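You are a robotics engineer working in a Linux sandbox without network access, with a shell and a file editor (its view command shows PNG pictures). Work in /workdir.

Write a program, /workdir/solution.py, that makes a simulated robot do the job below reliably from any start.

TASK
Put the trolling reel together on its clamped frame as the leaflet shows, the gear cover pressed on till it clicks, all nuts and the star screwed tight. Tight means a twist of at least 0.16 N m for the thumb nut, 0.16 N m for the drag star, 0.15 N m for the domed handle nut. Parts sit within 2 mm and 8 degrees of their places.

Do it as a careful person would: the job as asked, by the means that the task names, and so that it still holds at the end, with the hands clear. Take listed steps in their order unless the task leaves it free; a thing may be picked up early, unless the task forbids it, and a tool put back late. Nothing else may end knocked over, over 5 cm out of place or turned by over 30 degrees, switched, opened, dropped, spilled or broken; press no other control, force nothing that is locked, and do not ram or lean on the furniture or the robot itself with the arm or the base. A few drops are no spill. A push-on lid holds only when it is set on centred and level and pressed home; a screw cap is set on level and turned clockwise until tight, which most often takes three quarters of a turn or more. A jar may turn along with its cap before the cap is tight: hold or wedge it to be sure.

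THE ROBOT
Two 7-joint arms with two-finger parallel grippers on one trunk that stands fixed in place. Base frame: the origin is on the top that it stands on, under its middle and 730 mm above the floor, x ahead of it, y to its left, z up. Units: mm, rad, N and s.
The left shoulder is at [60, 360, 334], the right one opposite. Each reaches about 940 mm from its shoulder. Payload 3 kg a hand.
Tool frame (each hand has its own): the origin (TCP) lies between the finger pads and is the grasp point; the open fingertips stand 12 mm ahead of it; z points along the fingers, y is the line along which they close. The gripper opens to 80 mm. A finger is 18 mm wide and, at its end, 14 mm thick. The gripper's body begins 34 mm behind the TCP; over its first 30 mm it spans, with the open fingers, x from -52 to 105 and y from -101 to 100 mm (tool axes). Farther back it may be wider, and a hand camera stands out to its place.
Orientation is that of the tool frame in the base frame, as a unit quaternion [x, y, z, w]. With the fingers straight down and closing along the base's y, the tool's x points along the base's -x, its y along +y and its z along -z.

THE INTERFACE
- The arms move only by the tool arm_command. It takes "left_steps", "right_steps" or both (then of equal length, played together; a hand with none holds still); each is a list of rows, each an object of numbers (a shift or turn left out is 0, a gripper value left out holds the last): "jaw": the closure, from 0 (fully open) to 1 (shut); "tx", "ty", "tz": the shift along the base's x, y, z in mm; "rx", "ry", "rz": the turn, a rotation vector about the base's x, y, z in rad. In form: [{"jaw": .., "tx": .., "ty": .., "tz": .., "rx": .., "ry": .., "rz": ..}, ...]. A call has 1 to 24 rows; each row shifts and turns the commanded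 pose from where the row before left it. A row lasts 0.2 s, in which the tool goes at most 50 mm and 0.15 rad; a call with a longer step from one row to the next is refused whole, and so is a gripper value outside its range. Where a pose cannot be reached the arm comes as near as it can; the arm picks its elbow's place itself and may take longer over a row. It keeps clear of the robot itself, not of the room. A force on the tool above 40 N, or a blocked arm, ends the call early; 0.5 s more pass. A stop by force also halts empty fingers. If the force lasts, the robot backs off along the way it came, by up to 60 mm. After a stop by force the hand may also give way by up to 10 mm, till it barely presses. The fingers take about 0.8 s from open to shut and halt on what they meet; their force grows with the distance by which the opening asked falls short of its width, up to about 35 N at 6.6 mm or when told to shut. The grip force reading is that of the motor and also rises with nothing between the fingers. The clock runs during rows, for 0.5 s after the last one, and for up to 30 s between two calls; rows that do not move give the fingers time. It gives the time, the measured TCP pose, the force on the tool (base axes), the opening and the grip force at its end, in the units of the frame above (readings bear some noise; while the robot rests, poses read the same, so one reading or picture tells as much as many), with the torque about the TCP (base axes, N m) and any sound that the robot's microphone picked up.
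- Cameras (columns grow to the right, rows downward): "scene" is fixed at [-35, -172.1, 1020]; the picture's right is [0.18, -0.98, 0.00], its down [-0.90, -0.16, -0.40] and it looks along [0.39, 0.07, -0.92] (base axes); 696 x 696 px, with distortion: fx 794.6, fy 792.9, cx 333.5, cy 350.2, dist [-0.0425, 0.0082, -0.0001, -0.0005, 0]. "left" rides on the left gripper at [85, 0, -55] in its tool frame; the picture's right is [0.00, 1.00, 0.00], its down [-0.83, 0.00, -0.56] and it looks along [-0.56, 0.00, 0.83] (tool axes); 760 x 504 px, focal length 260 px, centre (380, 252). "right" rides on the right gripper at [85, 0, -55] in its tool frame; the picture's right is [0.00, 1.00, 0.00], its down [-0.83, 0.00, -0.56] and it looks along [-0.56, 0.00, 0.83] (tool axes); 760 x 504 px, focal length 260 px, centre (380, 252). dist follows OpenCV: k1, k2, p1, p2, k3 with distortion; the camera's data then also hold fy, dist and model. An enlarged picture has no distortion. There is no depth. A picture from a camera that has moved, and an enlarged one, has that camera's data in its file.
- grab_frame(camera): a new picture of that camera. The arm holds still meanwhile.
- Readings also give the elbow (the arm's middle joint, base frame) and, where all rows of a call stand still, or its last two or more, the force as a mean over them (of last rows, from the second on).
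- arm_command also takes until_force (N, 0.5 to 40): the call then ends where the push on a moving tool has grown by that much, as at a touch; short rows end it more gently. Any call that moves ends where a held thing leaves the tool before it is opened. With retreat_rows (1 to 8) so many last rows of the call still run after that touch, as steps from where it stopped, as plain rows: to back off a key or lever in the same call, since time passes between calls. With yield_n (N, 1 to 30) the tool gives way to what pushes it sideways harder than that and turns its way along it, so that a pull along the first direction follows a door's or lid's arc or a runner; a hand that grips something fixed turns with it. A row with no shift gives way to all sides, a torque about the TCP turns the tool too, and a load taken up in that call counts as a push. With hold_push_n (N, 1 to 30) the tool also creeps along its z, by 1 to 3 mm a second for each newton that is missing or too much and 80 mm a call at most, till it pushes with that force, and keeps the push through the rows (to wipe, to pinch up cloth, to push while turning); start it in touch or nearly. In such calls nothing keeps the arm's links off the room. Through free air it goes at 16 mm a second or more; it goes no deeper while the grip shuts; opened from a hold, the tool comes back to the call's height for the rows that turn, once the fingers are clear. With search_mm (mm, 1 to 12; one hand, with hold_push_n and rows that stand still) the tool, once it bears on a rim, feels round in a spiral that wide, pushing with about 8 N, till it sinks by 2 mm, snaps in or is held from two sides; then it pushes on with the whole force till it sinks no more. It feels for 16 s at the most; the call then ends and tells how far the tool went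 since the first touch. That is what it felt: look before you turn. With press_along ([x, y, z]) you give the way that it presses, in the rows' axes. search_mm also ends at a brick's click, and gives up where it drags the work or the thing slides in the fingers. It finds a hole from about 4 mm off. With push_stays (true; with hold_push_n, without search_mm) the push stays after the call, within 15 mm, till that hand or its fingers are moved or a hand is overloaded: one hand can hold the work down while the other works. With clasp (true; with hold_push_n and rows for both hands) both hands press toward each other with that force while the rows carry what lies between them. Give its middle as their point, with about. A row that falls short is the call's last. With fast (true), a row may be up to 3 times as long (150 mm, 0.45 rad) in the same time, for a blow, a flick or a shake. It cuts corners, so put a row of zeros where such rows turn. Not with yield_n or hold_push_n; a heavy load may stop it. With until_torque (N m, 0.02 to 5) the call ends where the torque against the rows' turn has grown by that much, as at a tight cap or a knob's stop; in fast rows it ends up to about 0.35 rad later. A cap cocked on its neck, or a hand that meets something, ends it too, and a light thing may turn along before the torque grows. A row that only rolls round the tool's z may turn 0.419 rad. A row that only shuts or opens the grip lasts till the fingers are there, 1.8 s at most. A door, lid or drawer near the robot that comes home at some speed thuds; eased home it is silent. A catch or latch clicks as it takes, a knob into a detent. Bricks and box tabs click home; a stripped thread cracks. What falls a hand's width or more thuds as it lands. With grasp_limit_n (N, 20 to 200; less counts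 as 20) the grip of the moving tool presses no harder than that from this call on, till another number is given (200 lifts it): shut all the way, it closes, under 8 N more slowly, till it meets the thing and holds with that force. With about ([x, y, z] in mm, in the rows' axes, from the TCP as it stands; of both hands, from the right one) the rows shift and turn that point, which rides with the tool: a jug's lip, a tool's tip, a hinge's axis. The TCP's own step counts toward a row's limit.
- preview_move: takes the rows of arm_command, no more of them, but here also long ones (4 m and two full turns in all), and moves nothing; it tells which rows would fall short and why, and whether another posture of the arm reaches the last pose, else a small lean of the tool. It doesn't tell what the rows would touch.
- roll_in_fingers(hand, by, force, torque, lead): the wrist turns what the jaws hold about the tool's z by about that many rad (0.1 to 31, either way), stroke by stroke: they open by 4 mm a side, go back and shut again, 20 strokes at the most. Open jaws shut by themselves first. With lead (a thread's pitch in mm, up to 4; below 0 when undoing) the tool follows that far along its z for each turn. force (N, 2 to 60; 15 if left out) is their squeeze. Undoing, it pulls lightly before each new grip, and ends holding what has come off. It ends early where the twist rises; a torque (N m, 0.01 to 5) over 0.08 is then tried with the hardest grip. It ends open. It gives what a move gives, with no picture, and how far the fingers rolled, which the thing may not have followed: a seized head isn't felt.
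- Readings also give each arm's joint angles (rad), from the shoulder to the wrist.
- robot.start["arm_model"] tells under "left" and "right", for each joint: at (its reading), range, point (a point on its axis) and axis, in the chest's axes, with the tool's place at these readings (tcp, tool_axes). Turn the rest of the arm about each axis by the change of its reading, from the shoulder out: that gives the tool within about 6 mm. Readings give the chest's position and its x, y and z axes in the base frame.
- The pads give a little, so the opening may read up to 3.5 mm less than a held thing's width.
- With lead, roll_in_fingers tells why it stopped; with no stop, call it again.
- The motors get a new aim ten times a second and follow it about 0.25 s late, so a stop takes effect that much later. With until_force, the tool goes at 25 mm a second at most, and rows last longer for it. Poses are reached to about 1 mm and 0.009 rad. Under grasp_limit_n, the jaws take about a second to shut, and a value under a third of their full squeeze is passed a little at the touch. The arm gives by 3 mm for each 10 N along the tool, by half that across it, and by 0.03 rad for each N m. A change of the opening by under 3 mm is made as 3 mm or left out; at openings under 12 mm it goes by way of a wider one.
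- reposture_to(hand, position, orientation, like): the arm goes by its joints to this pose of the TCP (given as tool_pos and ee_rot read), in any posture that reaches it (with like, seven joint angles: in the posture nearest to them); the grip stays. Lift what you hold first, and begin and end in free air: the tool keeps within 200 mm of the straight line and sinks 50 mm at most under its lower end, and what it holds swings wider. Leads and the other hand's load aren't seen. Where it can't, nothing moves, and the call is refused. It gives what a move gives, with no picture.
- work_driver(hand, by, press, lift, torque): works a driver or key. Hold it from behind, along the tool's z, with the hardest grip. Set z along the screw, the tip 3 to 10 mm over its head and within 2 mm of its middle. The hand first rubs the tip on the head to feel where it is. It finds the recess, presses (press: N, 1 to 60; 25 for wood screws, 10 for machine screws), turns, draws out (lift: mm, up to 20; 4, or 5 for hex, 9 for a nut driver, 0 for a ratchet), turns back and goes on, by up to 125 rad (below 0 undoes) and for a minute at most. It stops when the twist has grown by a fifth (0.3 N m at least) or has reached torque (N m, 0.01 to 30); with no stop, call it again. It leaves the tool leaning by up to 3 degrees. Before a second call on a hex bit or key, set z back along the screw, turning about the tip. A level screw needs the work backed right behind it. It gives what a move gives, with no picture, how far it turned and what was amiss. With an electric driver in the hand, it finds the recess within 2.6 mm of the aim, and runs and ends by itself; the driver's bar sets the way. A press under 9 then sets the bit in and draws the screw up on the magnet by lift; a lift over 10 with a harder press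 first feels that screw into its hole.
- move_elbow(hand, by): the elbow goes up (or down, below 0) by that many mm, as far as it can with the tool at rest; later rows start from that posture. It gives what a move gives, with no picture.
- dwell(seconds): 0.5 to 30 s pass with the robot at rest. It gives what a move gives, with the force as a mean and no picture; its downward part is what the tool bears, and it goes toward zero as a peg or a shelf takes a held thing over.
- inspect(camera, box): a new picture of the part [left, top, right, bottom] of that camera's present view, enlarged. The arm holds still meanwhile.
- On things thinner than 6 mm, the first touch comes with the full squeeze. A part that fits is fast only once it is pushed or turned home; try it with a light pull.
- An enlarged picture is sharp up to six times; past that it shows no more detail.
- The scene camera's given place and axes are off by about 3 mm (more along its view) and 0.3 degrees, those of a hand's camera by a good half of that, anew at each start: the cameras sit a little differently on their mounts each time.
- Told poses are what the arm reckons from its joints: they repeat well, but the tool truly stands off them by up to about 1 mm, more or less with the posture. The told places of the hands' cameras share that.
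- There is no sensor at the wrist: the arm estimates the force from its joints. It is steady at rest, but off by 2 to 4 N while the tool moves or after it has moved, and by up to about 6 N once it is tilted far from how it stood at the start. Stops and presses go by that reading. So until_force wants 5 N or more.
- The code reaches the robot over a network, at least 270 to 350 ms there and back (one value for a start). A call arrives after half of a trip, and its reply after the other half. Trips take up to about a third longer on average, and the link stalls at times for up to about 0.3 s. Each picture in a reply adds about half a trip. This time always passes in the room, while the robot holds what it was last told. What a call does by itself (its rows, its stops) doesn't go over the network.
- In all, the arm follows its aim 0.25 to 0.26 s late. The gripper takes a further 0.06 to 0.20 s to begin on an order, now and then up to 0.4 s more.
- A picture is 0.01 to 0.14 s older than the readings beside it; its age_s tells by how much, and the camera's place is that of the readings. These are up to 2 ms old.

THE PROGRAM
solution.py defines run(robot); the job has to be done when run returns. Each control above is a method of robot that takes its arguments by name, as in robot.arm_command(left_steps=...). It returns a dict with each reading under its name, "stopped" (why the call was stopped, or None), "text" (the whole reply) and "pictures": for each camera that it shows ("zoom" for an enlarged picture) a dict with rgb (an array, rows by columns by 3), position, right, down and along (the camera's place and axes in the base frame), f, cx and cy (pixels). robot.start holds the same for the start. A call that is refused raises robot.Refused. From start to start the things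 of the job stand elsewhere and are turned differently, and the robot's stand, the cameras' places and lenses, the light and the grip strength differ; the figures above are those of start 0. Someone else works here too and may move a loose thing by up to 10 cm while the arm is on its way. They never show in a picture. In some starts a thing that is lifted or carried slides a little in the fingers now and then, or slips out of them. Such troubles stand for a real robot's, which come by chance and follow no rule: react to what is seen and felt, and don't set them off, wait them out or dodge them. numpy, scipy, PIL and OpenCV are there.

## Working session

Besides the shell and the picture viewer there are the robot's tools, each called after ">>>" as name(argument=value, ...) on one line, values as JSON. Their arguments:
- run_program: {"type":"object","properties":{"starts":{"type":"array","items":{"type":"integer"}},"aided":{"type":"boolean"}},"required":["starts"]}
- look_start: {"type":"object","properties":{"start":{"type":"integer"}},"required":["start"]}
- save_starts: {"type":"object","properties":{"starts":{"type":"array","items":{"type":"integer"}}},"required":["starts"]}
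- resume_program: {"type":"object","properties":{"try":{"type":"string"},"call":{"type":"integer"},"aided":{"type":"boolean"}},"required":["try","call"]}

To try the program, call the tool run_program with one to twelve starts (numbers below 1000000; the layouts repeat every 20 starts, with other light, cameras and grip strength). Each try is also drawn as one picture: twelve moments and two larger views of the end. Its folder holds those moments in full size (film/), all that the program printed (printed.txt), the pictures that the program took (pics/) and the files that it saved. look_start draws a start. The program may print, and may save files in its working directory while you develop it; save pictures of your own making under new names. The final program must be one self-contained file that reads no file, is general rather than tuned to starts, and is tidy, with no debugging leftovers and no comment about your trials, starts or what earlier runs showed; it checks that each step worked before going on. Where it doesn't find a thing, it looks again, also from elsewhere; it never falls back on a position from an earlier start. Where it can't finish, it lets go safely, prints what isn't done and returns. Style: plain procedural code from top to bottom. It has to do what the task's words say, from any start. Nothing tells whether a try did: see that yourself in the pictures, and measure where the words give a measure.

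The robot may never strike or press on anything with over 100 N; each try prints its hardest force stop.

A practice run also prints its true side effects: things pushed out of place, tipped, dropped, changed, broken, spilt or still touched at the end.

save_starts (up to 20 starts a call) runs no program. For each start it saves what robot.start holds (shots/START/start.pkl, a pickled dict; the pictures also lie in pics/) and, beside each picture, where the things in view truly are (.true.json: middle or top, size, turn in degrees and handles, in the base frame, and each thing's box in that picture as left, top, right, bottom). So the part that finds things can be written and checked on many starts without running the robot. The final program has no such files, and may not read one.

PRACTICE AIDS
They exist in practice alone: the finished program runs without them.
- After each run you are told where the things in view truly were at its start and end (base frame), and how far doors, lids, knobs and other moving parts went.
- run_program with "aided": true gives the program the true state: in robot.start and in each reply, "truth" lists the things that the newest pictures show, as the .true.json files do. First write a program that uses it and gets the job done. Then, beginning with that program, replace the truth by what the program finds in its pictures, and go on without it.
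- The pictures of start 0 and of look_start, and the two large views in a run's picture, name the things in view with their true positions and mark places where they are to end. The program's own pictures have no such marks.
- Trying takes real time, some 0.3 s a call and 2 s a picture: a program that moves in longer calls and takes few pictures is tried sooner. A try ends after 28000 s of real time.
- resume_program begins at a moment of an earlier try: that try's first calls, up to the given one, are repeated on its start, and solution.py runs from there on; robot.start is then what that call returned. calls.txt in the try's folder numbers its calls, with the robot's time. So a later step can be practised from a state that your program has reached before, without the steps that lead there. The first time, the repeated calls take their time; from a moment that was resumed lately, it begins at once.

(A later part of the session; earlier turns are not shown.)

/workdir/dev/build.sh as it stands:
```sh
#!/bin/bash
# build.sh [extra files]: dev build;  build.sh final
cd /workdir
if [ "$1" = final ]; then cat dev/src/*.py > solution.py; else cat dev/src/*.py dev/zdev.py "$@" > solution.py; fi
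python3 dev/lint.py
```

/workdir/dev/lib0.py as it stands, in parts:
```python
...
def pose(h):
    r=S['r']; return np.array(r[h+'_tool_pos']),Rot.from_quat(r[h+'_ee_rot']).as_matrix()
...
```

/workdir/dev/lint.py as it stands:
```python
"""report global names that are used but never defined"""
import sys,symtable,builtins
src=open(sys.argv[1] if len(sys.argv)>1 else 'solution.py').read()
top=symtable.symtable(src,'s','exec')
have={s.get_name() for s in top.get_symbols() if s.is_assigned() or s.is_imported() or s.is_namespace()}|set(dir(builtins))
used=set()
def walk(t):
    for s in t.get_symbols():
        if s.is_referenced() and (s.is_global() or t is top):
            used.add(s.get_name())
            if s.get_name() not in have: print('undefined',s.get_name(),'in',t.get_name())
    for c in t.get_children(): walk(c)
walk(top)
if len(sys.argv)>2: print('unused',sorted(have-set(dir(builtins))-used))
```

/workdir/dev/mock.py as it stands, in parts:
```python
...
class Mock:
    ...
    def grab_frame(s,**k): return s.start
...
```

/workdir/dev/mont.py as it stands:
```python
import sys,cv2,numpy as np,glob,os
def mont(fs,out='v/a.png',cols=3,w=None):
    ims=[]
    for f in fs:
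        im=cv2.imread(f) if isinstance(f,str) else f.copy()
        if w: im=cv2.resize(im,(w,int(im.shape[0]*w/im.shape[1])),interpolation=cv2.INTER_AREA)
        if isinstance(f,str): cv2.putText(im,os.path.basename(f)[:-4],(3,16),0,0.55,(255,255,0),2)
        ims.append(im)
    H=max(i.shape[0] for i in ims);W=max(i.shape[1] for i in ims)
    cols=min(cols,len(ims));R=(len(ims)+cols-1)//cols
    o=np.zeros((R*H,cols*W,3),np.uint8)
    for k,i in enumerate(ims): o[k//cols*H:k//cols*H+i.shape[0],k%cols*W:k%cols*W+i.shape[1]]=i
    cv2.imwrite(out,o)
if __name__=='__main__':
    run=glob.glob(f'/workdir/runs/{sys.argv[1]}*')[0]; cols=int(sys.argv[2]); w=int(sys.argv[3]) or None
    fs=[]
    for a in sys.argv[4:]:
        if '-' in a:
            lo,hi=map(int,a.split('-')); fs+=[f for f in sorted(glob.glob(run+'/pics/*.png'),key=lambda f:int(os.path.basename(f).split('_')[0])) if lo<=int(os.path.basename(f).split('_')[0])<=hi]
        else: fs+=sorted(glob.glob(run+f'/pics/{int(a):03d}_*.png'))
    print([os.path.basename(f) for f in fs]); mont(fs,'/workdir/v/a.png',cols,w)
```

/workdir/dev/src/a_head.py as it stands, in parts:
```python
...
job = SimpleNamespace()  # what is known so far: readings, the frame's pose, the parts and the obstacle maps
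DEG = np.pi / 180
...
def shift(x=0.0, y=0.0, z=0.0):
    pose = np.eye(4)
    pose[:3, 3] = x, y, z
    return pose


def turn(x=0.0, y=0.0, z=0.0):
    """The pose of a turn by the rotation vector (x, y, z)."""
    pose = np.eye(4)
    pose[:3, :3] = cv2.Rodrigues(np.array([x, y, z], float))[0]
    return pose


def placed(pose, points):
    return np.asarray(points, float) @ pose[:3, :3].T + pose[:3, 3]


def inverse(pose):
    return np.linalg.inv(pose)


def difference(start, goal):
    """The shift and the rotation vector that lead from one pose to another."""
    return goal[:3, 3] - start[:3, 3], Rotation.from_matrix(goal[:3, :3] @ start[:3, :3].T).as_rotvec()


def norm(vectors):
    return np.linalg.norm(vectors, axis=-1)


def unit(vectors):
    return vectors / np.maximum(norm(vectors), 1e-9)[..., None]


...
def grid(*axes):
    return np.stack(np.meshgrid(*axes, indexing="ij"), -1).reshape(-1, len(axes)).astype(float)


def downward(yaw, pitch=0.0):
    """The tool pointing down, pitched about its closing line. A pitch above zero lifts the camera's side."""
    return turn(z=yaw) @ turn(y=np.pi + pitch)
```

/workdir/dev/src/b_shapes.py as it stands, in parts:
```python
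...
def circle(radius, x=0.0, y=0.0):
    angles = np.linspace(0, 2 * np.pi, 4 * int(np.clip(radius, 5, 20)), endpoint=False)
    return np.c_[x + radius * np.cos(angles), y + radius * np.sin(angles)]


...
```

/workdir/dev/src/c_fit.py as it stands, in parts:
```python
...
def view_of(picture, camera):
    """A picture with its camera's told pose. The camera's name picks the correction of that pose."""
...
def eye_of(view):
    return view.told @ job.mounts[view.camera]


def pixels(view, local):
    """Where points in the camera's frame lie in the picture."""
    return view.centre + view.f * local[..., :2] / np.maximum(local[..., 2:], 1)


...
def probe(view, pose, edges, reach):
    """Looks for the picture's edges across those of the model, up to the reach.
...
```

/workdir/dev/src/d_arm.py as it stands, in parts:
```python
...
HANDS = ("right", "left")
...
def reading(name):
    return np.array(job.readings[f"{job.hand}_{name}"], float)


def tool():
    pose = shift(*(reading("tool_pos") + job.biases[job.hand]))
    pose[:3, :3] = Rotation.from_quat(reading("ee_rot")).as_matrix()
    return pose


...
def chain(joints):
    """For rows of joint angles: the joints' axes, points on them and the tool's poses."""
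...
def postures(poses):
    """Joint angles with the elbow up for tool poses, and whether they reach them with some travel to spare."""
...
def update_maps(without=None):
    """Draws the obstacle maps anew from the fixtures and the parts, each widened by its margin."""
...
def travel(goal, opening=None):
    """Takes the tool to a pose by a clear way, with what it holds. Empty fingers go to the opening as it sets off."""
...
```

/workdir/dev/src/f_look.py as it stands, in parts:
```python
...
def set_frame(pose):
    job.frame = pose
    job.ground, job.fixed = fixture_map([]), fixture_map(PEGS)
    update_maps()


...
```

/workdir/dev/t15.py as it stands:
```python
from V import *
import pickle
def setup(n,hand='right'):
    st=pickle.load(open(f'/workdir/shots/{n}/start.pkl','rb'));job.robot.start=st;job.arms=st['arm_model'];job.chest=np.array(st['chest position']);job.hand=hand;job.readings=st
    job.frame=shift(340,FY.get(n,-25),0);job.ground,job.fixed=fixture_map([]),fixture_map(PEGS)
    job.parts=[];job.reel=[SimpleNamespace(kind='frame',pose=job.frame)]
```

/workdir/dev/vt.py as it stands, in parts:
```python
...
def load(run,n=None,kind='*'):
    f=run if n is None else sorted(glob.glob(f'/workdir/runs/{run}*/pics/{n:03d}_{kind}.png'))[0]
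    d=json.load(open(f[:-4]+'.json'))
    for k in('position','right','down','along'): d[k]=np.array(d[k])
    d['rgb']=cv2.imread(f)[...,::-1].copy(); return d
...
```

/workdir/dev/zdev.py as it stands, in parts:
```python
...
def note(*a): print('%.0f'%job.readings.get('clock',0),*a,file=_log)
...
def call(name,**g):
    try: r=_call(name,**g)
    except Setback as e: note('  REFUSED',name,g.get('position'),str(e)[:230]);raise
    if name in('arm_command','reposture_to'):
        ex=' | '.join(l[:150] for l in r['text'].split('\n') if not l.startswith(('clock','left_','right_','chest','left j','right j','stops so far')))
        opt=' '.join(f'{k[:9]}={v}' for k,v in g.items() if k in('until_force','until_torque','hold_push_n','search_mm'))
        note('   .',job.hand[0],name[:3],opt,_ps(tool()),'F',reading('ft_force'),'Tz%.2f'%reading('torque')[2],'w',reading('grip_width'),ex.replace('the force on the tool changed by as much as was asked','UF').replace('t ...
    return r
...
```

>>> run_program(starts=[0,6])

```text
start 0: the program ran to its end; ended at 205 s after 376 calls; force stops 0; side effects: none; picture: runs/017_start0/film.png
truly, at the start (base frame, mm): reel pillar middle [415.0, 100.0, 36.0], turned -90.0 degrees; reel pillar middle [415.0, 165.0, 36.0], turned -90.0 degrees; reel foot middle [534.0, 174.0, 28.0], turned -138.0 degrees; wound reel spool middle [450.0, -330.0, 56.0], turned -90.0 degrees; reel head plate middle [445.0, -197.0, 43.0], turned -90.0 degrees; small pinion middle [249.0, 119.0, 15.0], turned 113.0 degrees; main gear middle [330.0, -347.0, 19.0], turned -90.0 degrees; black drag washer middle [350.0, 100.0, 19.0], turned -90.0 degrees; steel washer middle [293.0, 173.0, 9.0], turned -84.0 degrees; white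 spacer sleeve middle [260.0, -235.0, 16.0], turned 151.0 degrees; reel handle middle [134.0, -25.0, 15.0], turned -179.0 degrees; thumb nut middle [207.0, -183.0, 15.0], turned -35.0 degrees; thumb nut middle [287.0, -194.0, 15.0], turned 17.0 degrees; thumb nut middle [86.0, 41.0, 7.0], turned 12.0 degrees; gear cover middle [468.0, -7.0, 12.0], turned 6.0 degrees; drag star middle [330.0, -260.0, 19.0], turned -90.0 degrees
truly, at the end (base frame, mm): reel pillar middle [415.0, 100.0, 36.0], turned -90.0 degrees; reel pillar middle [415.0, 165.0, 36.0], turned -90.0 degrees; reel foot middle [534.0, 174.0, 28.0], turned -138.0 degrees; wound reel spool middle [450.0, -330.0, 56.0], turned -90.0 degrees; reel head plate middle [445.0, -197.0, 43.0], turned -90.0 degrees; small pinion middle [249.0, 119.0, 15.0], turned 113.0 degrees; black drag washer middle [350.0, 100.0, 19.0], turned -90.0 degrees; steel washer middle [293.0, 173.0, 9.0], turned -84.0 degrees; white spacer sleeve middle [260.0, -235.0, 16.0], turned 151.0 degrees; reel handle middle [134.0, -25.0, 15.0], turned -179.0 degrees; thumb nut middle [207.0, -183.0, 15.0], turned -35.0 degrees; thumb nut middle [287.0, -194.0, 15.0], turned 17.0 degrees; thumb nut middle [86.0, 41.0, 7.0], turned 12.0 degrees; gear cover middle [468.0, -7.0, 12.0], turned 6.0 degrees; drag star middle [330.0, -260.0, 19.0], turned -90.0 degrees; domed handle nut middle [215.0, 36.0, 9.0], turned 104.0 degrees

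start 6: the program ran to its end; ended at 92 s after 113 calls; force stops 0; side effects: none; picture: runs/017_start6/film.png
truly, at the start (base frame, mm): reel pillar middle [415.0, -300.0, 36.0], turned -90.0 degrees; reel pillar middle [415.0, -235.0, 36.0], turned -90.0 degrees; reel foot middle [196.0, -369.0, 28.0], turned -169.0 degrees; wound reel spool middle [450.0, -730.0, 56.0], turned -90.0 degrees; reel head plate middle [444.0, -564.0, 43.0], turned -87.0 degrees; small pinion middle [233.0, -492.0, 7.0], turned 178.0 degrees; main gear middle [330.0, -747.0, 19.0], turned -90.0 degrees; black drag washer middle [350.0, -300.0, 19.0], turned -90.0 degrees; steel washer middle [262.0, -238.0, 9.0], turned -96.0 degrees; white spacer sleeve middle [149.0, -638.0, 8.0], turned -161.0 degrees; reel handle middle [232.0, -769.0, 23.0], turned 134.0 degrees; thumb nut middle [238.0, -299.0, 15.0], turned -28.0 degrees; thumb nut middle [459.0, -259.0, 15.0], turned -43.0 degrees; thumb nut middle [496.0, -166.0, 7.0], turned -173.0 degrees; gear cover middle [107.0, -528.0, 12.0], turned 82.0 degrees; drag star middle [330.0, -660.0, 19.0], turned -90.0 degrees
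truly, at the end (base frame, mm): reel pillar middle [415.0, -300.0, 36.0], turned -90.0 degrees; reel pillar middle [415.0, -235.0, 36.0], turned -90.0 degrees; reel foot middle [196.0, -369.0, 28.0], turned -169.0 degrees; wound reel spool middle [450.0, -730.0, 56.0], turned -90.0 degrees; reel head plate middle [444.0, -564.0, 43.0], turned -87.0 degrees; small pinion middle [233.0, -492.0, 7.0], turned 178.0 degrees; main gear middle [330.0, -747.0, 19.0], turned -90.0 degrees; black drag washer middle [350.0, -300.0, 19.0], turned -90.0 degrees; steel washer middle [262.0, -238.0, 9.0], turned -96.0 degrees; white spacer sleeve middle [149.0, -638.0, 8.0], turned -161.0 degrees; reel handle middle [232.0, -769.0, 23.0], turned 134.0 degrees; thumb nut middle [238.0, -299.0, 15.0], turned -28.0 degrees; thumb nut middle [459.0, -259.0, 15.0], turned -43.0 degrees; thumb nut middle [496.0, -166.0, 7.0], turned -173.0 degrees; gear cover middle [107.0, -528.0, 12.0], turned 82.0 degrees; drag star middle [330.0, -660.0, 19.0], turned -90.0 degrees
```

```bash
cd /workdir && ls runs/017_start0 runs/017_start0/pics | head -40; grep -v "^[0-9]*    \." runs/017_start0/log.txt | cut -c1-260|head -20; echo; grep -v "^[0-9]*    \." runs/017_start6/log.txt | cut -c1-260 | head; python3 - <<'E'
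import json,re,collections
for n in (0,6):
    P=json.load(open(f'/workdir/runs/017_start{n}/probe.json'));print(len(P),P[0]['keys'])
    c=collections.Counter(re.sub(r'[-\d.]+','#',p['text']) for p in P)
    for k,v in c.most_common(6): print(v,k[:420])
E
```

```text
runs/017_start0:
calls.txt
film
film.png
log.txt
pics
printed.txt
probe.json
solution.py

runs/017_start0/pics:
000_left.json
000_left.png
000_right.json
000_right.png
000_scene.json
000_scene.png
005_zoom.json
005_zoom.png
008_zoom.json
008_zoom.png
211_zoom.json
211_zoom.png
214_zoom.json
214_zoom.png
221_zoom.json
221_zoom.png
15 find_frame [340.6 -24.7   0. ] y0.1 t0.0[0.56, 0.3, 0.25, 0.33, 0.22] cpu3.3
101   REFUSED reposture_to [ 72.1  55.5 218. ] the robot refused: it found no way there; nothing moved
105   REFUSED reposture_to [ 32.1  30.  222. ] the robot refused: it found no way there; nothing moved
114   REFUSED reposture_to [ 60.  132.6 400. ] the robot refused: it found no way there; nothing moved

15 find_frame [ 338.7 -425.6    0. ] y0.2 t0.0[0.4, 0.26, 0.23, 0.18, 0.22] cpu3.4
28 there is no clear way for the hand
28 there is no clear way for the hand
41   REFUSED reposture_to [ 289. -425.  183.] the robot refused: it found no way there; nothing moved
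41 the robot refused: it found no way there; nothing moved
41 there is no clear way for the hand
41   REFUSED reposture_to [ 196. -369.  150.] the robot refused: it found no way there; nothing moved
41 the robot refused: it found no way there; nothing moved
54   REFUSED reposture_to [ 289. -425.  183.] the robot refused: it found no way there; nothing moved
54 the robot refused: it found no way there; nothing moved
347 ['stopped', 'text', 'every row is in reach', 'pictures']
180 every row is in reach
40 left hand would fall short: row # (row #: the arm would meet the robot's body; short by # mm and # rad; no clear posture reaches the last pose from here; it does with the tool turned by [#, #, #] rad about the base axes)
35 left hand would fall short: row #, # (row #: the arm would meet the robot's body; short by # mm and # rad; no clear posture reaches the last pose from here; it does with the tool turned by [#, #, #] rad about the base axes)
32 right hand would fall short: row #, # (row #: the arm would meet the robot's body; short by # mm and # rad; no clear posture reaches the last pose from here; it does with the tool turned by [#, #, #] rad about the base axes)
22 right hand would fall short: row # (row #: the arm would meet the robot's body; short by # mm and # rad; no clear posture reaches the last pose from here; it does with the tool turned by [#, #, #] rad about the base axes)
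12 left hand would fall short: row #, # (row #: the arm would meet the robot's body; short by # mm and # rad; no clear posture reaches the last pose from here)
96 ['stopped', 'text', 'left hand would fall short', 'pictures']
33 every row is in reach
26 left hand would fall short: row #, # (row #: the arm would meet the other arm; short by # mm and # rad; no clear posture reaches the last pose from here)
21 left hand would fall short: row #, # (row #: the arm would meet the other arm; short by # mm and # rad; no clear posture reaches the last pose from here; it does with the tool turned by [#, #, #] rad about the base axes)
6 left hand would fall short: row #, # (row #: the arm would meet the robot's body; short by # mm and # rad; no clear posture reaches the last pose from here; it does with the tool turned by [#, #, #] rad about the base axes)
3 left hand would fall short: row #, # (row #: the arm would meet the other arm; short by # mm and # rad; another posture of the arm reaches the last pose)
3 left hand would fall short: row # (row #: the arm would meet the other arm; short by # mm and # rad; another posture of the arm reaches the last pose)
```

```bash
cd /workdir && python3 - <<'E'
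import json,re,collections
for n in (0,6):
    P=json.load(open(f'/workdir/runs/017_start{n}/probe.json'))
    T=collections.defaultdict(lambda:collections.defaultdict(list))
    for p in P:
        xy,yaw,pitch=p['tag'];t=p['text']
        m=re.search(r'short by ([\d.]+)',t)
        T[p['hand'][0],tuple(xy)][yaw].append(f"{pitch}"+('' if not m else ('b' if 'body' in t else 'a')+f"{float(m[1]):.0f}"))
    for k,v in T.items(): print(k,' | '.join(f"{y}: {' '.join(a)}" for y,a in v.items()))
E
python3 dev/mont.py 017_start0 3 520 211-221 2>&1 | tail -2; ls v | head
```

```text
('r', (86, 41)) 0: 20 38 52 | 45: 20 38 52 | -45: -20b80 20b51 | 90: 20b49 38b51 52b51 | -90: -20b18 | 180: -20 20b55 38b43 52b66
('r', (100, 40)) 0: 20 38 52 | 45: 20 38 52 | -45: -20b69 20b42 | 90: 20b44 38b41 52b39 | -90: -20b45 | 180: -20 20b19 38b34 52b59
('r', (120, 40)) 0: 20 38 52 | 45: 20 38 52 | -45: -20b54 20 | 90: 20 38 52b6 | -90: -20 | 180: -20 20 38b23 52b48
('r', (140, 40)) 0: 20 38 52 | 45: 20 38 52 | -45: -20b40 20 38 52 | 90: 20 38 52 | -90: -20 | 180: -20 20 38b14 52b37
('r', (110, 0)) 0: 20 38 52 | 45: 20 38 52 | -45: -20b61 20 | 90: 20b4 38b63 52b61 | -90: -20b72 | 180: -20 20b20 38b39 52b61
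('r', (130, 0)) 0: 20 38 52 | 45: 20 38 52 | -45: -20b45 20 52 | 90: 20b39 38b17 52b25 | -90: -20b39 | 180: -20 20 38b27 52b50
('r', (150, 0)) 0: 20 38 52 | 45: 20 38 52 | -45: -20b30 20 38 52 | 90: 20 38 52 | -90: -20 | 180: -20 20 38b15 52b40
('r', (66, 110)) 0: 0b32 20 38 52 | 45: 0b26 20 38 52 | -45: -20b101 20b57 | 90: 0 20 38a23 52a75 | -90: -20 0b33 | 180: -20 0 20b23 38b69 52b78
('r', (42, 106)) 0: 0b23 20 38 52 | 45: 0b37 20 38 52 | -45: -20b122 20b25 | 90: 0b25 20 38a60 52a73 | -90: -20 0b60 | 180: -20 0b22 20b50 38b87 52b94
('r', (80, 80)) 0: 0 20 38 52 | 45: 0b18 20 38 52 | -45: -20b84 20b70 | 90: 0 20 38 52a11 | -90: -20 0b10 | 180: -20 0 20b9 38b35 52b53
('l', (86, 41)) 0: -20b60 20 38 52 | 45: -20b48 | -45: 20b51 38b52 52b51 | 90: -20b26 | -90: 20b25 38b31 52b35 | 180: -20 20b52 38b43 52b64
('l', (100, 40)) 0: -20b67 20 38 52 | 45: -20b40 | -45: 20b13 38b39 52b38 | 90: -20b13 | -90: 20b12 38b18 52b20 | 180: -20 20b11 38b34 52b56
('l', (120, 40)) 0: -20b67 20 38 52 | 45: -20b27 52 | -45: 20 38 52 | 90: -20b55 | -90: 20b55 38b66 52b3 | 180: -20 20 38b22 52b47
('l', (140, 40)) 0: -20b54 20 38 52 | 45: -20b15 20 38 52 | -45: 20 38 52 | 90: -20b9 | -90: 20b9 38b19 52b28 | 180: -20 20 38b11 52b36
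('l', (110, 0)) 0: 20 38 52 | 45: -20b52 20 | -45: 20 38 52 | 90: -20b72 | -90: 20b4 38b63 52b61 | 180: -20 20b14 38b37 52b60
('l', (130, 0)) 0: 20 38 52 | 45: -20b39 20 52 | -45: 20 38 52 | 90: -20b38 | -90: 20b39 38b17 52b26 | 180: -20 20 38b26 52b49
('l', (150, 0)) 0: 20 38 52 | 45: -20b25 20 38 52 | -45: 20 38 52 | 90: -20 | -90: 20 38 52 | 180: -20 20 38b15 52b38
('l', (66, 110)) 0: -20b28 20 38 52 | 45: -20b38 | -45: 20b57 38b67 52b69 | 90: -20 | -90: 20 38b9 52b44 | 180: -20 20b36 38b21 52b48
('l', (42, 106)) 0: -20b6 20b17 38 52 | 45: -20b69 | -45: 20b25 38b25 52b24 | 90: -20b67 | -90: 20b12 38b40 52b66 | 180: -20b17 20b15 38b51 52b69
('l', (80, 80)) 0: -20b7 20 38 52 | 45: -20b34 | -45: 20b69 38b54 52b55 | 90: -20b70 | -90: 20b9 38b24 52b34 | 180: -20 20b34 38b24 52b41
('l', (289, -425, 113)) 0: -20a92 | -45: -20a57 -10a69 | -90: -20a12 -10a46 | -135: -20 -10a34 | 180: 20a92
('l', (196, -369, 50)) 0: -20a123 -10a112 0a91 10a61 20a41 | -45: -20a112 -10a99 0a91 10a82 | -90: -20a69 -10a81 0a102 10a123 | -135: -20b17 -10a60 0a90 10a113 20a123 | 180: -20a41 -10a62 0a90 10a113 20a122
('l', (238, -299, 14)) 0: -20a76 -10a53 0b16 10b67 20 | -45: -20b28 -10a24 0b12 10 20 | -90: -20b8 -10b16 0b23 10a31 20a53 | -135: -20 -10 0a8 10a59 20a86 | 180: -20 -10 0a8 10a54 20a76
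('l', (233, -420, 14)) 0: -20a131 -10a119 | -45: -20a119 -10a95 | -90: -20b59 -10a83 | -135: -20a10 -10a83 | 180: 10a119 20a131
('l', (262, -238, 20)) 0: -20 -10 0 10 20 | -45: -20 -10 0 10 20 | -90: -10 0 10 20 | -135: -20 -10 0 10 20a40 | 180: -20 -10 0 10 20
('l', (340, -425, 113)) -45: -20a34 -10a45 | -90: -20 -10a11
('l', (370, -425, 130)) -45: -20a11 | -90: -20
['211_zoom.png', '214_zoom.png', '221_zoom.png']
a.png
b.png
sc0.png
sc1.png
sc2.png
sc3.png
sc4.png
```

```bash
cd /workdir && python3 - <<'E'
import cv2,numpy as np
ims=[cv2.imread(f'runs/017_start0/pics/{n}_zoom.png') for n in(211,214,221)]
print([i.shape for i in ims])
cv2.imwrite('v/a.png',np.hstack([cv2.resize(i,(620,int(620*i.shape[0]/i.shape[1]))) for i in ims]))
E
```

```text
[(504, 760, 3), (504, 760, 3), (504, 760, 3)]
```

View /workdir/v/a.png

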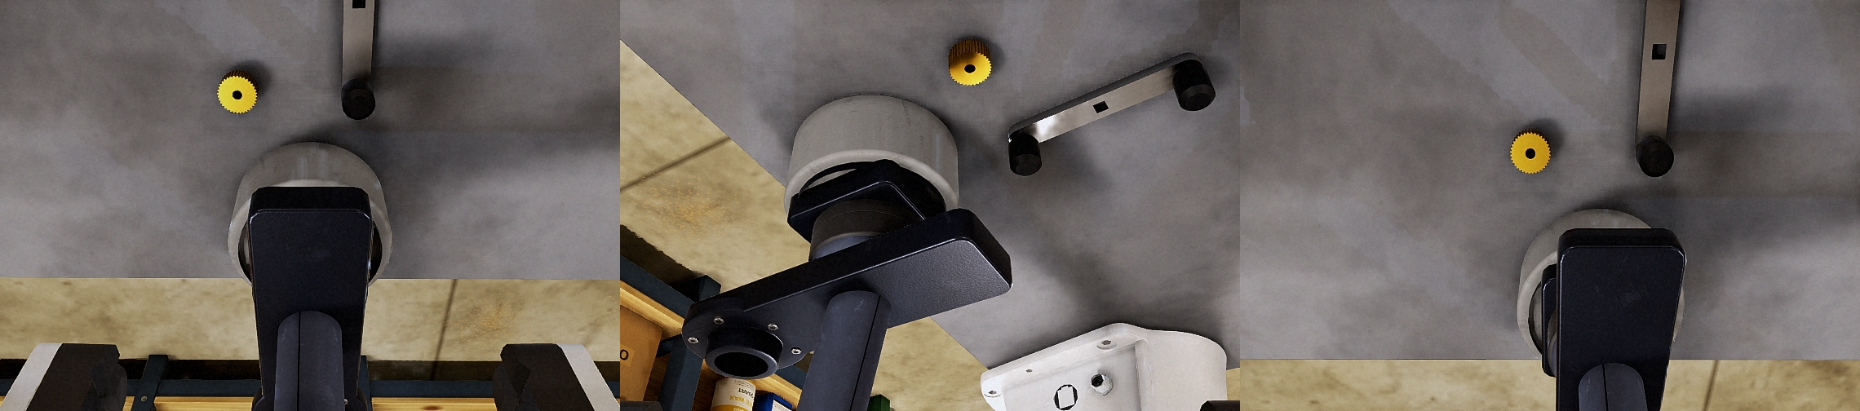

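```bash
cd /workdir/dev && python3 - <<'E'
from V import *
vs=[view_of(vt.load(f'/workdir/runs/017_start0/pics/{n}_zoom.png'),'right') for n in(211,214,221)]
def tri(pts):
    A=np.zeros((3,3));b=np.zeros(3)
    for v,u in zip(vs,pts):
        if u is None: continue
        e=eye_of(v);d=unit(e[:3,:3]@np.r_[(np.array(u)*760/620-v.centre)/v.f,1]);M=np.eye(3)-np.outer(d,d);A+=M;b+=M@e[:3,3]
    return np.linalg.solve(A,b)
print([eye_of(v)[:3,3] for v in vs])
print(tri([(250,208),(352,237),(319,249)]),tri([(371,208),(391,285),(446,249)]))
ims=[]
for v in vs:
    im=v.levels[0][...,::-1].copy()
    for z,r in((0,50),(45,50)):
        for u in pixels(v,placed(inverse(eye_of(v)),np.c_[circle(r),np.full(80,z)])): cv2.circle(im,tuple(u.astype(int)),1,(0,255,0),-1)
    for u in pixels(v,placed(inverse(eye_of(v)),grid([-10,30,72],[-29,29],[108]))): cv2.circle(im,tuple(u.astype(int)),3,(0,0,255),-1)
    ims.append(cv2.resize(im,(600,398)))
cv2.imwrite('../v/a.png',np.hstack(ims))
E
```

```text
[array([189. ,   1. , 272.2]), array([179.4, 242.3, 293.1]), array([155.7,  31.4, 292.4])]
[ 73.5   26.45 110.26] [ 69.82 -25.1  104.59]
```

View /workdir/v/a.png

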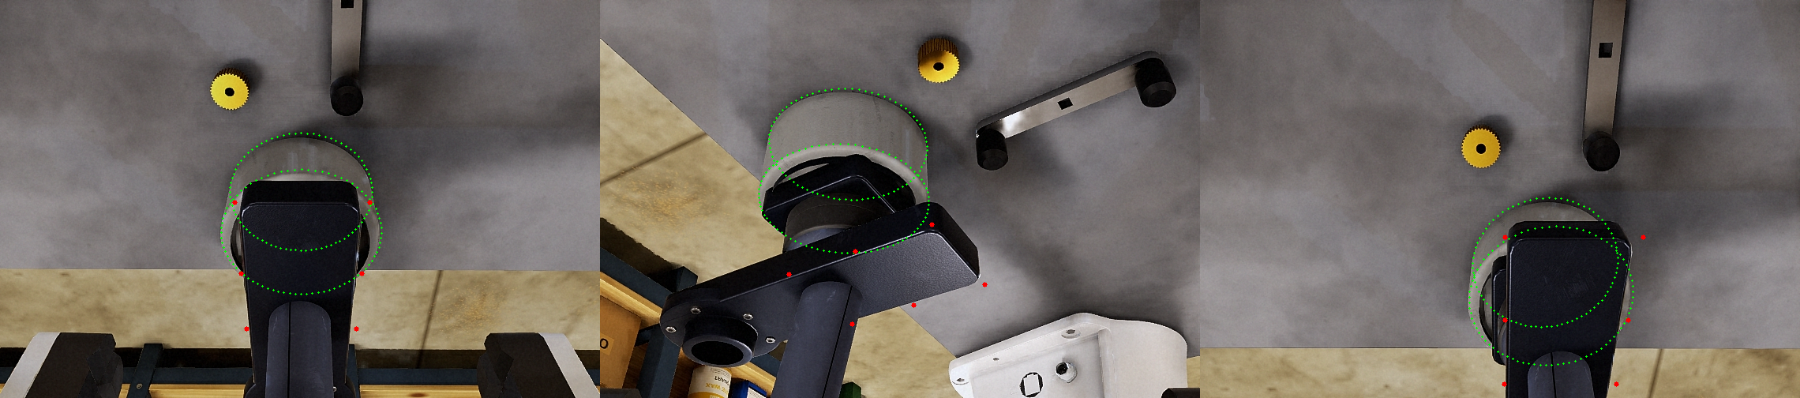

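```bash
cd /workdir/dev && cat > t18.py <<'E'
from t15 import *
setup(6)
def ik(pose,q3,seed):
    joints=np.array([seed],float);poses=pose[None]
    for _ in range(60):
        axes, points, reached = chain(joints)
        error = np.c_[(poses - reached)[:, :3, 3] / 300,Rotation.from_matrix(poses[:, :3, :3] @ reached[:, :3, :3].transpose(0, 2, 1)).as_rotvec(),q3-joints[:, 4]]
        slopes = np.concatenate([np.cross(axes, reached[:, None, :3, 3] - points) / 300, axes,np.tile(np.eye(7)[:, 4:5], (len(poses), 1, 1))], 2)
        step = np.linalg.solve(slopes @ slopes.transpose(0, 2, 1) + 1e-3 * np.eye(7), slopes @ error[..., None])[..., 0]
        joints += step / np.maximum(1, np.abs(step).max(1, keepdims=True) / 0.3)
    return joints[0],norm(error)[0],points[0]
for p in((289,-425,113),(289,-425,190),(330,-347,25),(196,-369,55),(176,-448,14)):
    print(p);q=postures(shift(420,-425,p[2])@downward(0))[0][0]
    for q5 in (0,.3,.6,.9,1.2,1.5,1.8,2.1):
        q,e,P=ik(shift(*p)@downward(0),q5,q);print('  ',q,'e%.3f'%e,'elbow',P[3].round(),'wrist',P[4].round(),P[5].round())
E
python3 t18.py
```

```text
(289, -425, 113)
   [-0.28 -0.42 -0.    3.23  0.    0.33 -0.28] e0.000 elbow [   9. -346.  656.] wrist [ 204. -401.  320.] [ 204. -401.  320.]
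   [-0.39 -0.42  0.25  3.22  0.3   0.34 -0.45] e0.000 elbow [  16. -320.  655.] wrist [ 210. -387.  320.] [ 210. -387.  320.]
   [-0.55 -0.44  0.53  3.2   0.6   0.38 -0.63] e0.000 elbow [  23. -289.  651.] wrist [ 218. -373.  320.] [ 218. -373.  320.]
   [-0.77 -0.5   0.86  3.17  0.9   0.48 -0.82] e0.000 elbow [  29. -244.  638.] wrist [ 229. -361.  320.] [ 229. -361.  320.]
   [-1.01 -0.69  1.21  3.13  1.2   0.69 -1.  ] e0.000 elbow [  31. -167.  596.] wrist [ 241. -351.  320.] [ 241. -351.  320.]
   [-1.16 -1.2   1.51  3.1   1.5   1.2  -1.11] e0.000 elbow [ 17. -59. 452.] wrist [ 250. -346.  320.] [ 250. -346.  320.]
   [-1.1  -1.92  1.79  3.11  1.8   1.91 -1.07] e0.000 elbow [ -2. -64. 210.] wrist [ 246. -348.  320.] [ 246. -348.  320.]
   [-0.89 -2.32  2.11  3.15  2.1   2.32 -0.9 ] e0.000 elbow [ -13. -157.   88.] wrist [ 234. -356.  320.] [ 234. -356.  320.]
(289, -425, 190)
   [-0.28 -0.85 -0.    3.19 -0.    0.8  -0.28] e0.000 elbow [-117. -310.  604.] wrist [ 204. -401.  397.] [ 204. -401.  397.]
   [-0.45 -0.87  0.29  3.18  0.3   0.83 -0.47] e0.000 elbow [-101. -256.  598.] wrist [ 210. -385.  397.] [ 210. -385.  397.]
   [-0.65 -0.93  0.59  3.16  0.6   0.91 -0.66] e0.000 elbow [ -82. -195.  578.] wrist [ 220. -371.  397.] [ 220. -371.  397.]
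   [-0.88 -1.09  0.91  3.13  0.9   1.1  -0.87] e0.000 elbow [ -53. -120.  524.] wrist [ 232. -358.  397.] [ 232. -358.  397.]
   [-1.14 -1.5   1.2   3.08  1.2   1.52 -1.08] e0.000 elbow [ -1. -43. 386.] wrist [ 248. -347.  397.] [ 248. -347.  397.]
   [-1.38 -2.31  1.41  3.04  1.5   2.32 -1.24] e0.000 elbow [  93. -106.  131.] wrist [ 261. -342.  397.] [ 261. -342.  397.]
   [-1.52 -2.9   1.46  3.06  1.8   2.9  -1.17] e0.000 elbow [ 138. -272.   29.] wrist [ 255. -344.  397.] [ 255. -344.  397.]
   [-1.4  -3.07  1.67  3.11  2.1   3.05 -0.97] e0.000 elbow [ 138. -331.   18.] wrist [ 239. -352.  397.] [ 239. -352.  397.]
(330, -347, 25)
   [ 0.05  0.23 -0.    3.05  0.   -0.13  0.05] e0.000 elbow [ 211. -353.  624.] wrist [ 242. -351.  232.] [ 242. -351.  232.]
   [-0.04  0.23  0.17  3.04  0.3  -0.13 -0.17] e0.000 elbow [ 212. -352.  623.] wrist [ 243. -332.  232.] [ 243. -332.  232.]
   [-0.09  0.24  0.31  3.02  0.6  -0.13 -0.39] e0.000 elbow [ 214. -350.  622.] wrist [ 249. -313.  232.] [ 249. -313.  232.]
   [-0.1   0.26  0.38  2.98  0.9  -0.12 -0.63] e0.000 elbow [ 218. -346.  619.] wrist [ 259. -295.  232.] [ 259. -295.  232.]
   [-0.03  0.28  0.36  2.92  1.2  -0.1  -0.88] e0.000 elbow [ 221. -336.  617.] wrist [ 274. -279.  232.] [ 274. -279.  232.]
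   [ 0.49  0.28 -0.11  2.87  1.5   0.03 -1.11] e0.000 elbow [ 209. -290.  616.] wrist [ 291. -268.  232.] [ 291. -268.  232.]
   [-0.36  0.41  0.68  2.76  1.8  -0.26 -1.54] e0.000 elbow [ 251. -377.  599.] wrist [ 327. -259.  232.] [ 327. -259.  232.]
   [-0.21  0.39  0.5   2.68  2.1  -0.22 -1.85] e0.000 elbow [ 252. -361.  598.] wrist [ 354. -262.  232.] [ 354. -262.  232.]
(196, -369, 55)
   [-0.07 -0.06  0.    3.45  0.   -0.25 -0.07] e0.000 elbow [ 122. -364.  655.] wrist [ 108. -363.  262.] [ 108. -363.  262.]
   [ 0.96 -0.1  -0.88  3.45  0.3  -0.25 -0.21] e0.000 elbow [ 125. -379.  654.] wrist [ 110. -351.  262.] [ 110. -351.  262.]
   [ 1.46 -0.16 -1.25  3.43  0.6  -0.28 -0.37] e0.000 elbow [ 135. -395.  650.] wrist [ 114. -337.  262.] [ 114. -337.  262.]
   [ 1.75 -0.27 -1.47  3.39  0.9  -0.34 -0.58] e0.000 elbow [ 154. -419.  641.] wrist [ 122. -321.  262.] [ 122. -321.  262.]
   [ 1.92 -0.61 -1.73  3.3   1.2  -0.65 -0.96] e0.000 elbow [ 202. -511.  586.] wrist [ 145. -297.  262.] [ 145. -297.  262.]
   [ 1.58 -0.26 -1.12  3.29  1.5  -0.22 -1.02] e0.038 elbow [ 134. -406.  649.] wrist [ 155. -295.  273.] [ 155. -295.  273.]
   [-0.57 -0.28  1.36  3.28  1.8   0.29 -1.04] e0.022 elbow [  44. -253.  642.] wrist [ 156. -293.  268.] [ 156. -293.  268.]
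   [-1.2  -0.07  1.77  3.17  2.1   0.08 -1.53] e0.000 elbow [ 122. -296.  648.] wrist [ 193. -281.  262.] [ 193. -281.  262.]
(176, -448, 14)
   [-0.65  0.45 -0.    3.31 -0.   -0.62 -0.65] e0.000 elbow [ 229. -488.  582.] wrist [ 106. -395.  221.] [ 106. -395.  221.]
   [-0.98  0.49  0.38  3.3   0.3  -0.64 -0.89] e0.000 elbow [ 206. -523.  577.] wrist [ 120. -380.  221.] [ 120. -380.  221.]
   [-1.28  0.61  0.7   3.27  0.6  -0.71 -1.16] e0.000 elbow [ 178. -568.  557.] wrist [ 140. -367.  221.] [ 140. -367.  221.]
   [-1.63  0.95  0.93  3.19  0.9  -0.98 -1.58] e0.000 elbow [ 109. -649.  478.] wrist [ 177. -360.  221.] [ 177. -360.  221.]
   [-1.73  0.91  1.12  3.15  1.18 -0.9  -1.76] e0.082 elbow [  38. -677.  410.] wrist [ 222. -376.  237.] [ 222. -376.  237.]
   [-1.6   0.31  1.32  3.16  1.49 -0.27 -1.75] e0.144 elbow [ 107. -568.  581.] wrist [ 226. -383.  256.] [ 226. -383.  256.]
   [ 1.52  0.45 -1.42  3.17  1.82  0.48 -1.71] e0.166 elbow [ 155. -318.  644.] wrist [ 225. -379.  262.] [ 225. -379.  262.]
   [ 1.42  0.71 -1.05  3.16  2.11  0.73 -1.75] e0.042 elbow [ 198. -208.  588.] wrist [ 214. -369.  230.] [ 214. -369.  230.]
```

```bash
cd /workdir/dev && cat > x_probe.py <<'E'

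def run(robot):
    vars(job).update(robot=robot, readings=robot.start, arms=robot.start["arm_model"], chest=np.array(robot.start["chest position"]),
                     hand=HANDS[0], held=None, aim=np.eye(4), parts=[], reel=[], failures=[], mistakes=[], surveys=0,
                     mounts={hand: np.eye(4) for hand in HANDS}, biases={hand: np.zeros(3) for hand in HANDS})
    import json
    job.unseen=0;set_frame(shift(340,-425,0));job.unseen=105;update_maps();out=[]
    def prev(goal,tag):
        m,s=difference(tool(),goal);rows=[dict(zip(("tx","ty","tz","rx","ry","rz"),map(float,np.r_[m,s])))]
        r=robot.preview_move(**{job.hand+'_steps':rows});out.append(dict(tag=tag,hand=job.hand,pose=goal.tolist(),text=r['text']))
    for b,r,z in((-85,400,400),(-85,650,300),(-50,620,420),(-115,600,350)):
        job.hand='right'
        try: travel(shift(60,-360,z)@turn(z=b*DEG)@shift(x=r)@downward(0))
        except Setback as e: note(e);continue
        note(reading('joint angles'),reading('elbow'));job.hand='left'
        for yaw in (-30,-60,-90,-120,-150,180):
            try: travel(shift(340,-230,200)@downward(yaw*DEG))
            except Setback as e: note(e);continue
            for p in((289,-425,113),(289,-425,180),(340,-425,120)):
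                for pitch in(-20,-10,0,10,20):
                    g=shift(*p)@downward(yaw*DEG,pitch*DEG)
                    if postures(g)[1][0]: prev(g,[(b,r)+p,yaw,pitch])
            if yaw==-120:
                for p in((289,-425,135),(340,-425,135)):
                    try: travel(shift(*p)@downward(yaw*DEG,-20*DEG));note('OK',b,r,p,reading('joint angles'),reading('elbow'));robot.grab_frame(camera='scene')
                    except Setback as e: note(e)
        travel(shift(340,-100,250)@downward(-60*DEG))
    json.dump(out,open('probe.json','w'))
E
./build.sh dev/x_probe.py; cat > probe_show.py <<'E'
import json,re,collections,sys
P=json.load(open(f'/workdir/runs/{sys.argv[1]}/probe.json'))
T=collections.defaultdict(lambda:collections.defaultdict(list))
for p in P:
    xy,yaw,pitch=p['tag'];t=p['text']
    m=re.search(r'short by ([\d.]+)',t)
    T[p['hand'][0],tuple(xy)][yaw].append(f"{pitch}"+('' if not m else ('b' if 'body' in t else 'a' if 'other arm' in t else 'x')+f"{float(m[1]):.0f}"+('*' if 'another posture' in t else '')))
for k,v in T.items(): print(k,' | '.join(f"{y}: {' '.join(a)}" for y,a in v.items()))
E
```

```text
(no output)
```

>>> run_program(starts=[6])

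```text
start 6: the program ran to its end; ended at 134 s after 140 calls; force stops 0; side effects: none; picture: runs/018_start6/film.png
truly, at the start (base frame, mm): reel pillar middle [415.0, -300.0, 36.0], turned -90.0 degrees; reel pillar middle [415.0, -235.0, 36.0], turned -90.0 degrees; reel foot middle [196.0, -369.0, 28.0], turned -169.0 degrees; wound reel spool middle [450.0, -730.0, 56.0], turned -90.0 degrees; reel head plate middle [444.0, -564.0, 43.0], turned -87.0 degrees; small pinion middle [233.0, -492.0, 7.0], turned 178.0 degrees; main gear middle [330.0, -747.0, 19.0], turned -90.0 degrees; black drag washer middle [350.0, -300.0, 19.0], turned -90.0 degrees; steel washer middle [262.0, -238.0, 9.0], turned -96.0 degrees; white spacer sleeve middle [149.0, -638.0, 8.0], turned -161.0 degrees; reel handle middle [232.0, -769.0, 23.0], turned 134.0 degrees; thumb nut middle [238.0, -299.0, 15.0], turned -28.0 degrees; thumb nut middle [459.0, -259.0, 15.0], turned -43.0 degrees; thumb nut middle [496.0, -166.0, 7.0], turned -173.0 degrees; gear cover middle [107.0, -528.0, 12.0], turned 82.0 degrees; drag star middle [330.0, -660.0, 19.0], turned -90.0 degrees
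truly, at the end (base frame, mm): reel pillar middle [415.0, -300.0, 36.0], turned -90.0 degrees; reel foot middle [196.0, -369.0, 28.0], turned -169.0 degrees; wound reel spool middle [450.0, -730.0, 56.0], turned -90.0 degrees; reel head plate middle [444.0, -564.0, 43.0], turned -87.0 degrees; small pinion middle [233.0, -492.0, 7.0], turned 178.0 degrees; main gear middle [330.0, -747.0, 19.0], turned -90.0 degrees; steel washer middle [262.0, -238.0, 9.0], turned -96.0 degrees; reel handle middle [232.0, -769.0, 23.0], turned 134.0 degrees; thumb nut middle [238.0, -299.0, 15.0], turned -28.0 degrees; thumb nut middle [459.0, -259.0, 15.0], turned -43.0 degrees; thumb nut middle [496.0, -166.0, 7.0], turned -173.0 degrees; gear cover middle [107.0, -528.0, 12.0], turned 82.0 degrees; drag star middle [330.0, -660.0, 19.0], turned -90.0 degrees; domed handle nut middle [208.0, -443.0, 9.0], turned -19.0 degrees; thin green lead middle [315.0, -99.0, 19.0]; red spark plug lead middle [358.0, -37.0, 20.0]
```

```bash
cd /workdir && python3 dev/probe_show.py 018_start6;  grep -v "^[0-9]*    \." runs/018_start6/log.txt | cut -c1-160 | head -30; ls runs/018_start6/pics | grep png
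```

```text
('l', (-85, 400, 289, -425, 113)) -30: -20a66 -10a77 | -60: -20a22 -10a55 | -90: -20 -10a44 | -120: -20 -10a44 | 180: 20a99
('l', (-85, 400, 289, -425, 180)) -30: -20a71 -10a69 | -60: -20a41 -10a51 | -90: -20a10 -10a41 | -120: -20 -10a41 | 180: 20a91
('l', (-85, 400, 340, -425, 120)) -30: -20a32 | -60: -20 -10a21 | -90: -20 -10 | -120: -20
('l', (-85, 650, 289, -425, 113)) -30: -20a66 -10a66 | -60: -20a22 -10a44 | -90: -20 -10a33 | -120: -20 -10a33 | 180: 20a88
('l', (-85, 650, 289, -425, 180)) -30: -20a59 -10a61 | -60: -20a31 -10a51 | -90: -20 -10a31 | -120: -20 -10a30 | 180: 20a81
('l', (-85, 650, 340, -425, 120)) -30: -20a21 | -60: -20 -10a21 | -90: -20 -10 | -120: -20
('l', (-50, 620, 289, -425, 113)) -30: -20a88 -10a88 | -60: -20a22 -10a66 | -90: -20 -10a55 | -120: -20 -10a44 | 180: 20a110
('l', (-50, 620, 289, -425, 180)) -30: -20a81 -10a80 | -60: -20a51 -10a61 | -90: -20a20 -10a51 | -120: -20 -10a41 | 180: 20a101
('l', (-50, 620, 340, -425, 120)) -30: -20a41 | -60: -20 -10a11 | -90: -20 -10 | -120: -20
('l', (-115, 600, 289, -425, 113)) -30: -20a41 -10a22 | -60: -20 -10a10 | -90: -20 -10 | -120: -20 -10 | 180: 20a66
('l', (-115, 600, 289, -425, 180)) -30: -20a31 -10a31 | -60: -20 -10a21 | -90: -20 -10 | -120: -20 -10 | 180: 20a51
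('l', (-115, 600, 340, -425, 120)) -30: -20 | -60: -20 -10 | -90: -20 -10 | -120: -20
4 [-1.4 -0.5 -0.   2.4 -0.   1.2  0. ] [  48. -282.  651.]
19   REFUSED reposture_to [ 289. -425.  135.] the robot refused: it found no way there; nothing moved
19 the robot refused: it found no way there; nothing moved
24 OK -85 400 (340, -425, 135) [ 1.2  1.1  0.   0.9  0.3  1.  -1.1] [183.1  65.  397.9]
37 [-1.4  0.3 -0.1  1.7  0.   1.1 -0. ] [  83.1 -540.9  604.9]
52   REFUSED reposture_to [ 289. -425.  135.] the robot refused: it found no way there; nothing moved
52 the robot refused: it found no way there; nothing moved
57 OK -85 650 (340, -425, 135) [ 1.2  1.1  0.   0.9  0.3  1.  -1.1] [183.8  65.  399.1]
70 [-0.9  0.2  0.   1.6 -0.   1.4 -0. ] [ 149.1 -466.9  628.9]
85   REFUSED reposture_to [ 289. -425.  135.] the robot refused: it found no way there; nothing moved
85 the robot refused: it found no way there; nothing moved
90 OK -50 620 (340, -425, 135) [ 1.2  1.1  0.   0.9  0.3  1.  -1.1] [183.   64.2 397. ]
104 [-1.9  0.1 -0.1  1.8  0.   1.2 -0. ] [   9.  -477.   634.9]
119   REFUSED reposture_to [ 289. -425.  135.] the robot refused: it found no way there; nothing moved
119 the robot refused: it found no way there; nothing moved
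124 OK -115 600 (340, -425, 135) [ 1.2  1.1  0.   0.9  0.3  1.  -1.1] [185.   65.2 398.9]
000_left.png
000_right.png
000_scene.png
034_scene.png
074_scene.png
114_scene.png
154_scene.png
```

```bash
cd /workdir/dev && cat > x_probe.py <<'E'

def run(robot):
    vars(job).update(robot=robot, readings=robot.start, arms=robot.start["arm_model"], chest=np.array(robot.start["chest position"]),
                     hand=HANDS[0], held=None, aim=np.eye(4), parts=[], reel=[], failures=[], mistakes=[], surveys=0,
                     mounts={hand: np.eye(4) for hand in HANDS}, biases={hand: np.zeros(3) for hand in HANDS})
    import json
    far=robot.start['pictures']['scene']['position'][1]>100
    job.unseen=0;set_frame(shift(340,-425 if far else -25,0));job.unseen=105;update_maps();out=[];rs=np.random.RandomState(1)
    def prev(goal,tag):
        m,s=difference(tool(),goal);rows=[dict(zip(("tx","ty","tz","rx","ry","rz"),map(float,np.r_[m,s])))]
        r=robot.preview_move(**{job.hand+'_steps':rows});out.append(dict(tag=tag,hand=job.hand,pose=goal.tolist(),text=r['text']))
    def stow():
        q=np.array([-2.45,0,0.95,2.0,0,1.14,-.0]);P=chain(q[None])[2][0];note(P[:3,3])
        travel(P);r=call('reposture_to',hand=job.hand,position=P[:3,3],orientation=Rotation.from_matrix(P[:3,:3]).as_quat(),like=q);note(reading('joint angles'),reading('elbow'))
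    for job.hand in HANDS[::-1]: stow()
    for job.hand in (['left'] if far else HANDS):
        for yaw0 in ((0,-60,-120,180) if far else (0,70,-70,180)):
            try: travel(shift(330,-230,200)@downward(yaw0*DEG) if far else shift(260,0,200)@downward(yaw0*DEG))
            except Setback as e: note(e);continue
            n=0
            for _ in range(1500):
                a=rs.uniform(-.6,1.3) if far else rs.uniform(-1.3,1.3);r=rs.uniform(110,270) if far else rs.uniform(80,170)
                c=np.array([60,-360]) if far else np.zeros(2)
                g=shift(*(c+r*np.array([np.cos(a),np.sin(a)])),rs.choice([14,50,113] if far else [14,14,60]))@downward((yaw0+rs.uniform(-35,35))*DEG,rs.uniform(-25,50)*DEG)
                q,ok=postures(g)
                if ok[0] and abs(q[0,6]-reading('joint angles')[6])<2:
                    prev(g,0);n+=1
                    if n>=(130 if far else 70): break
        stow()
    json.dump(out,open('probe.json','w'))
E
./build.sh dev/x_probe.py
```

```text
(no output)
```

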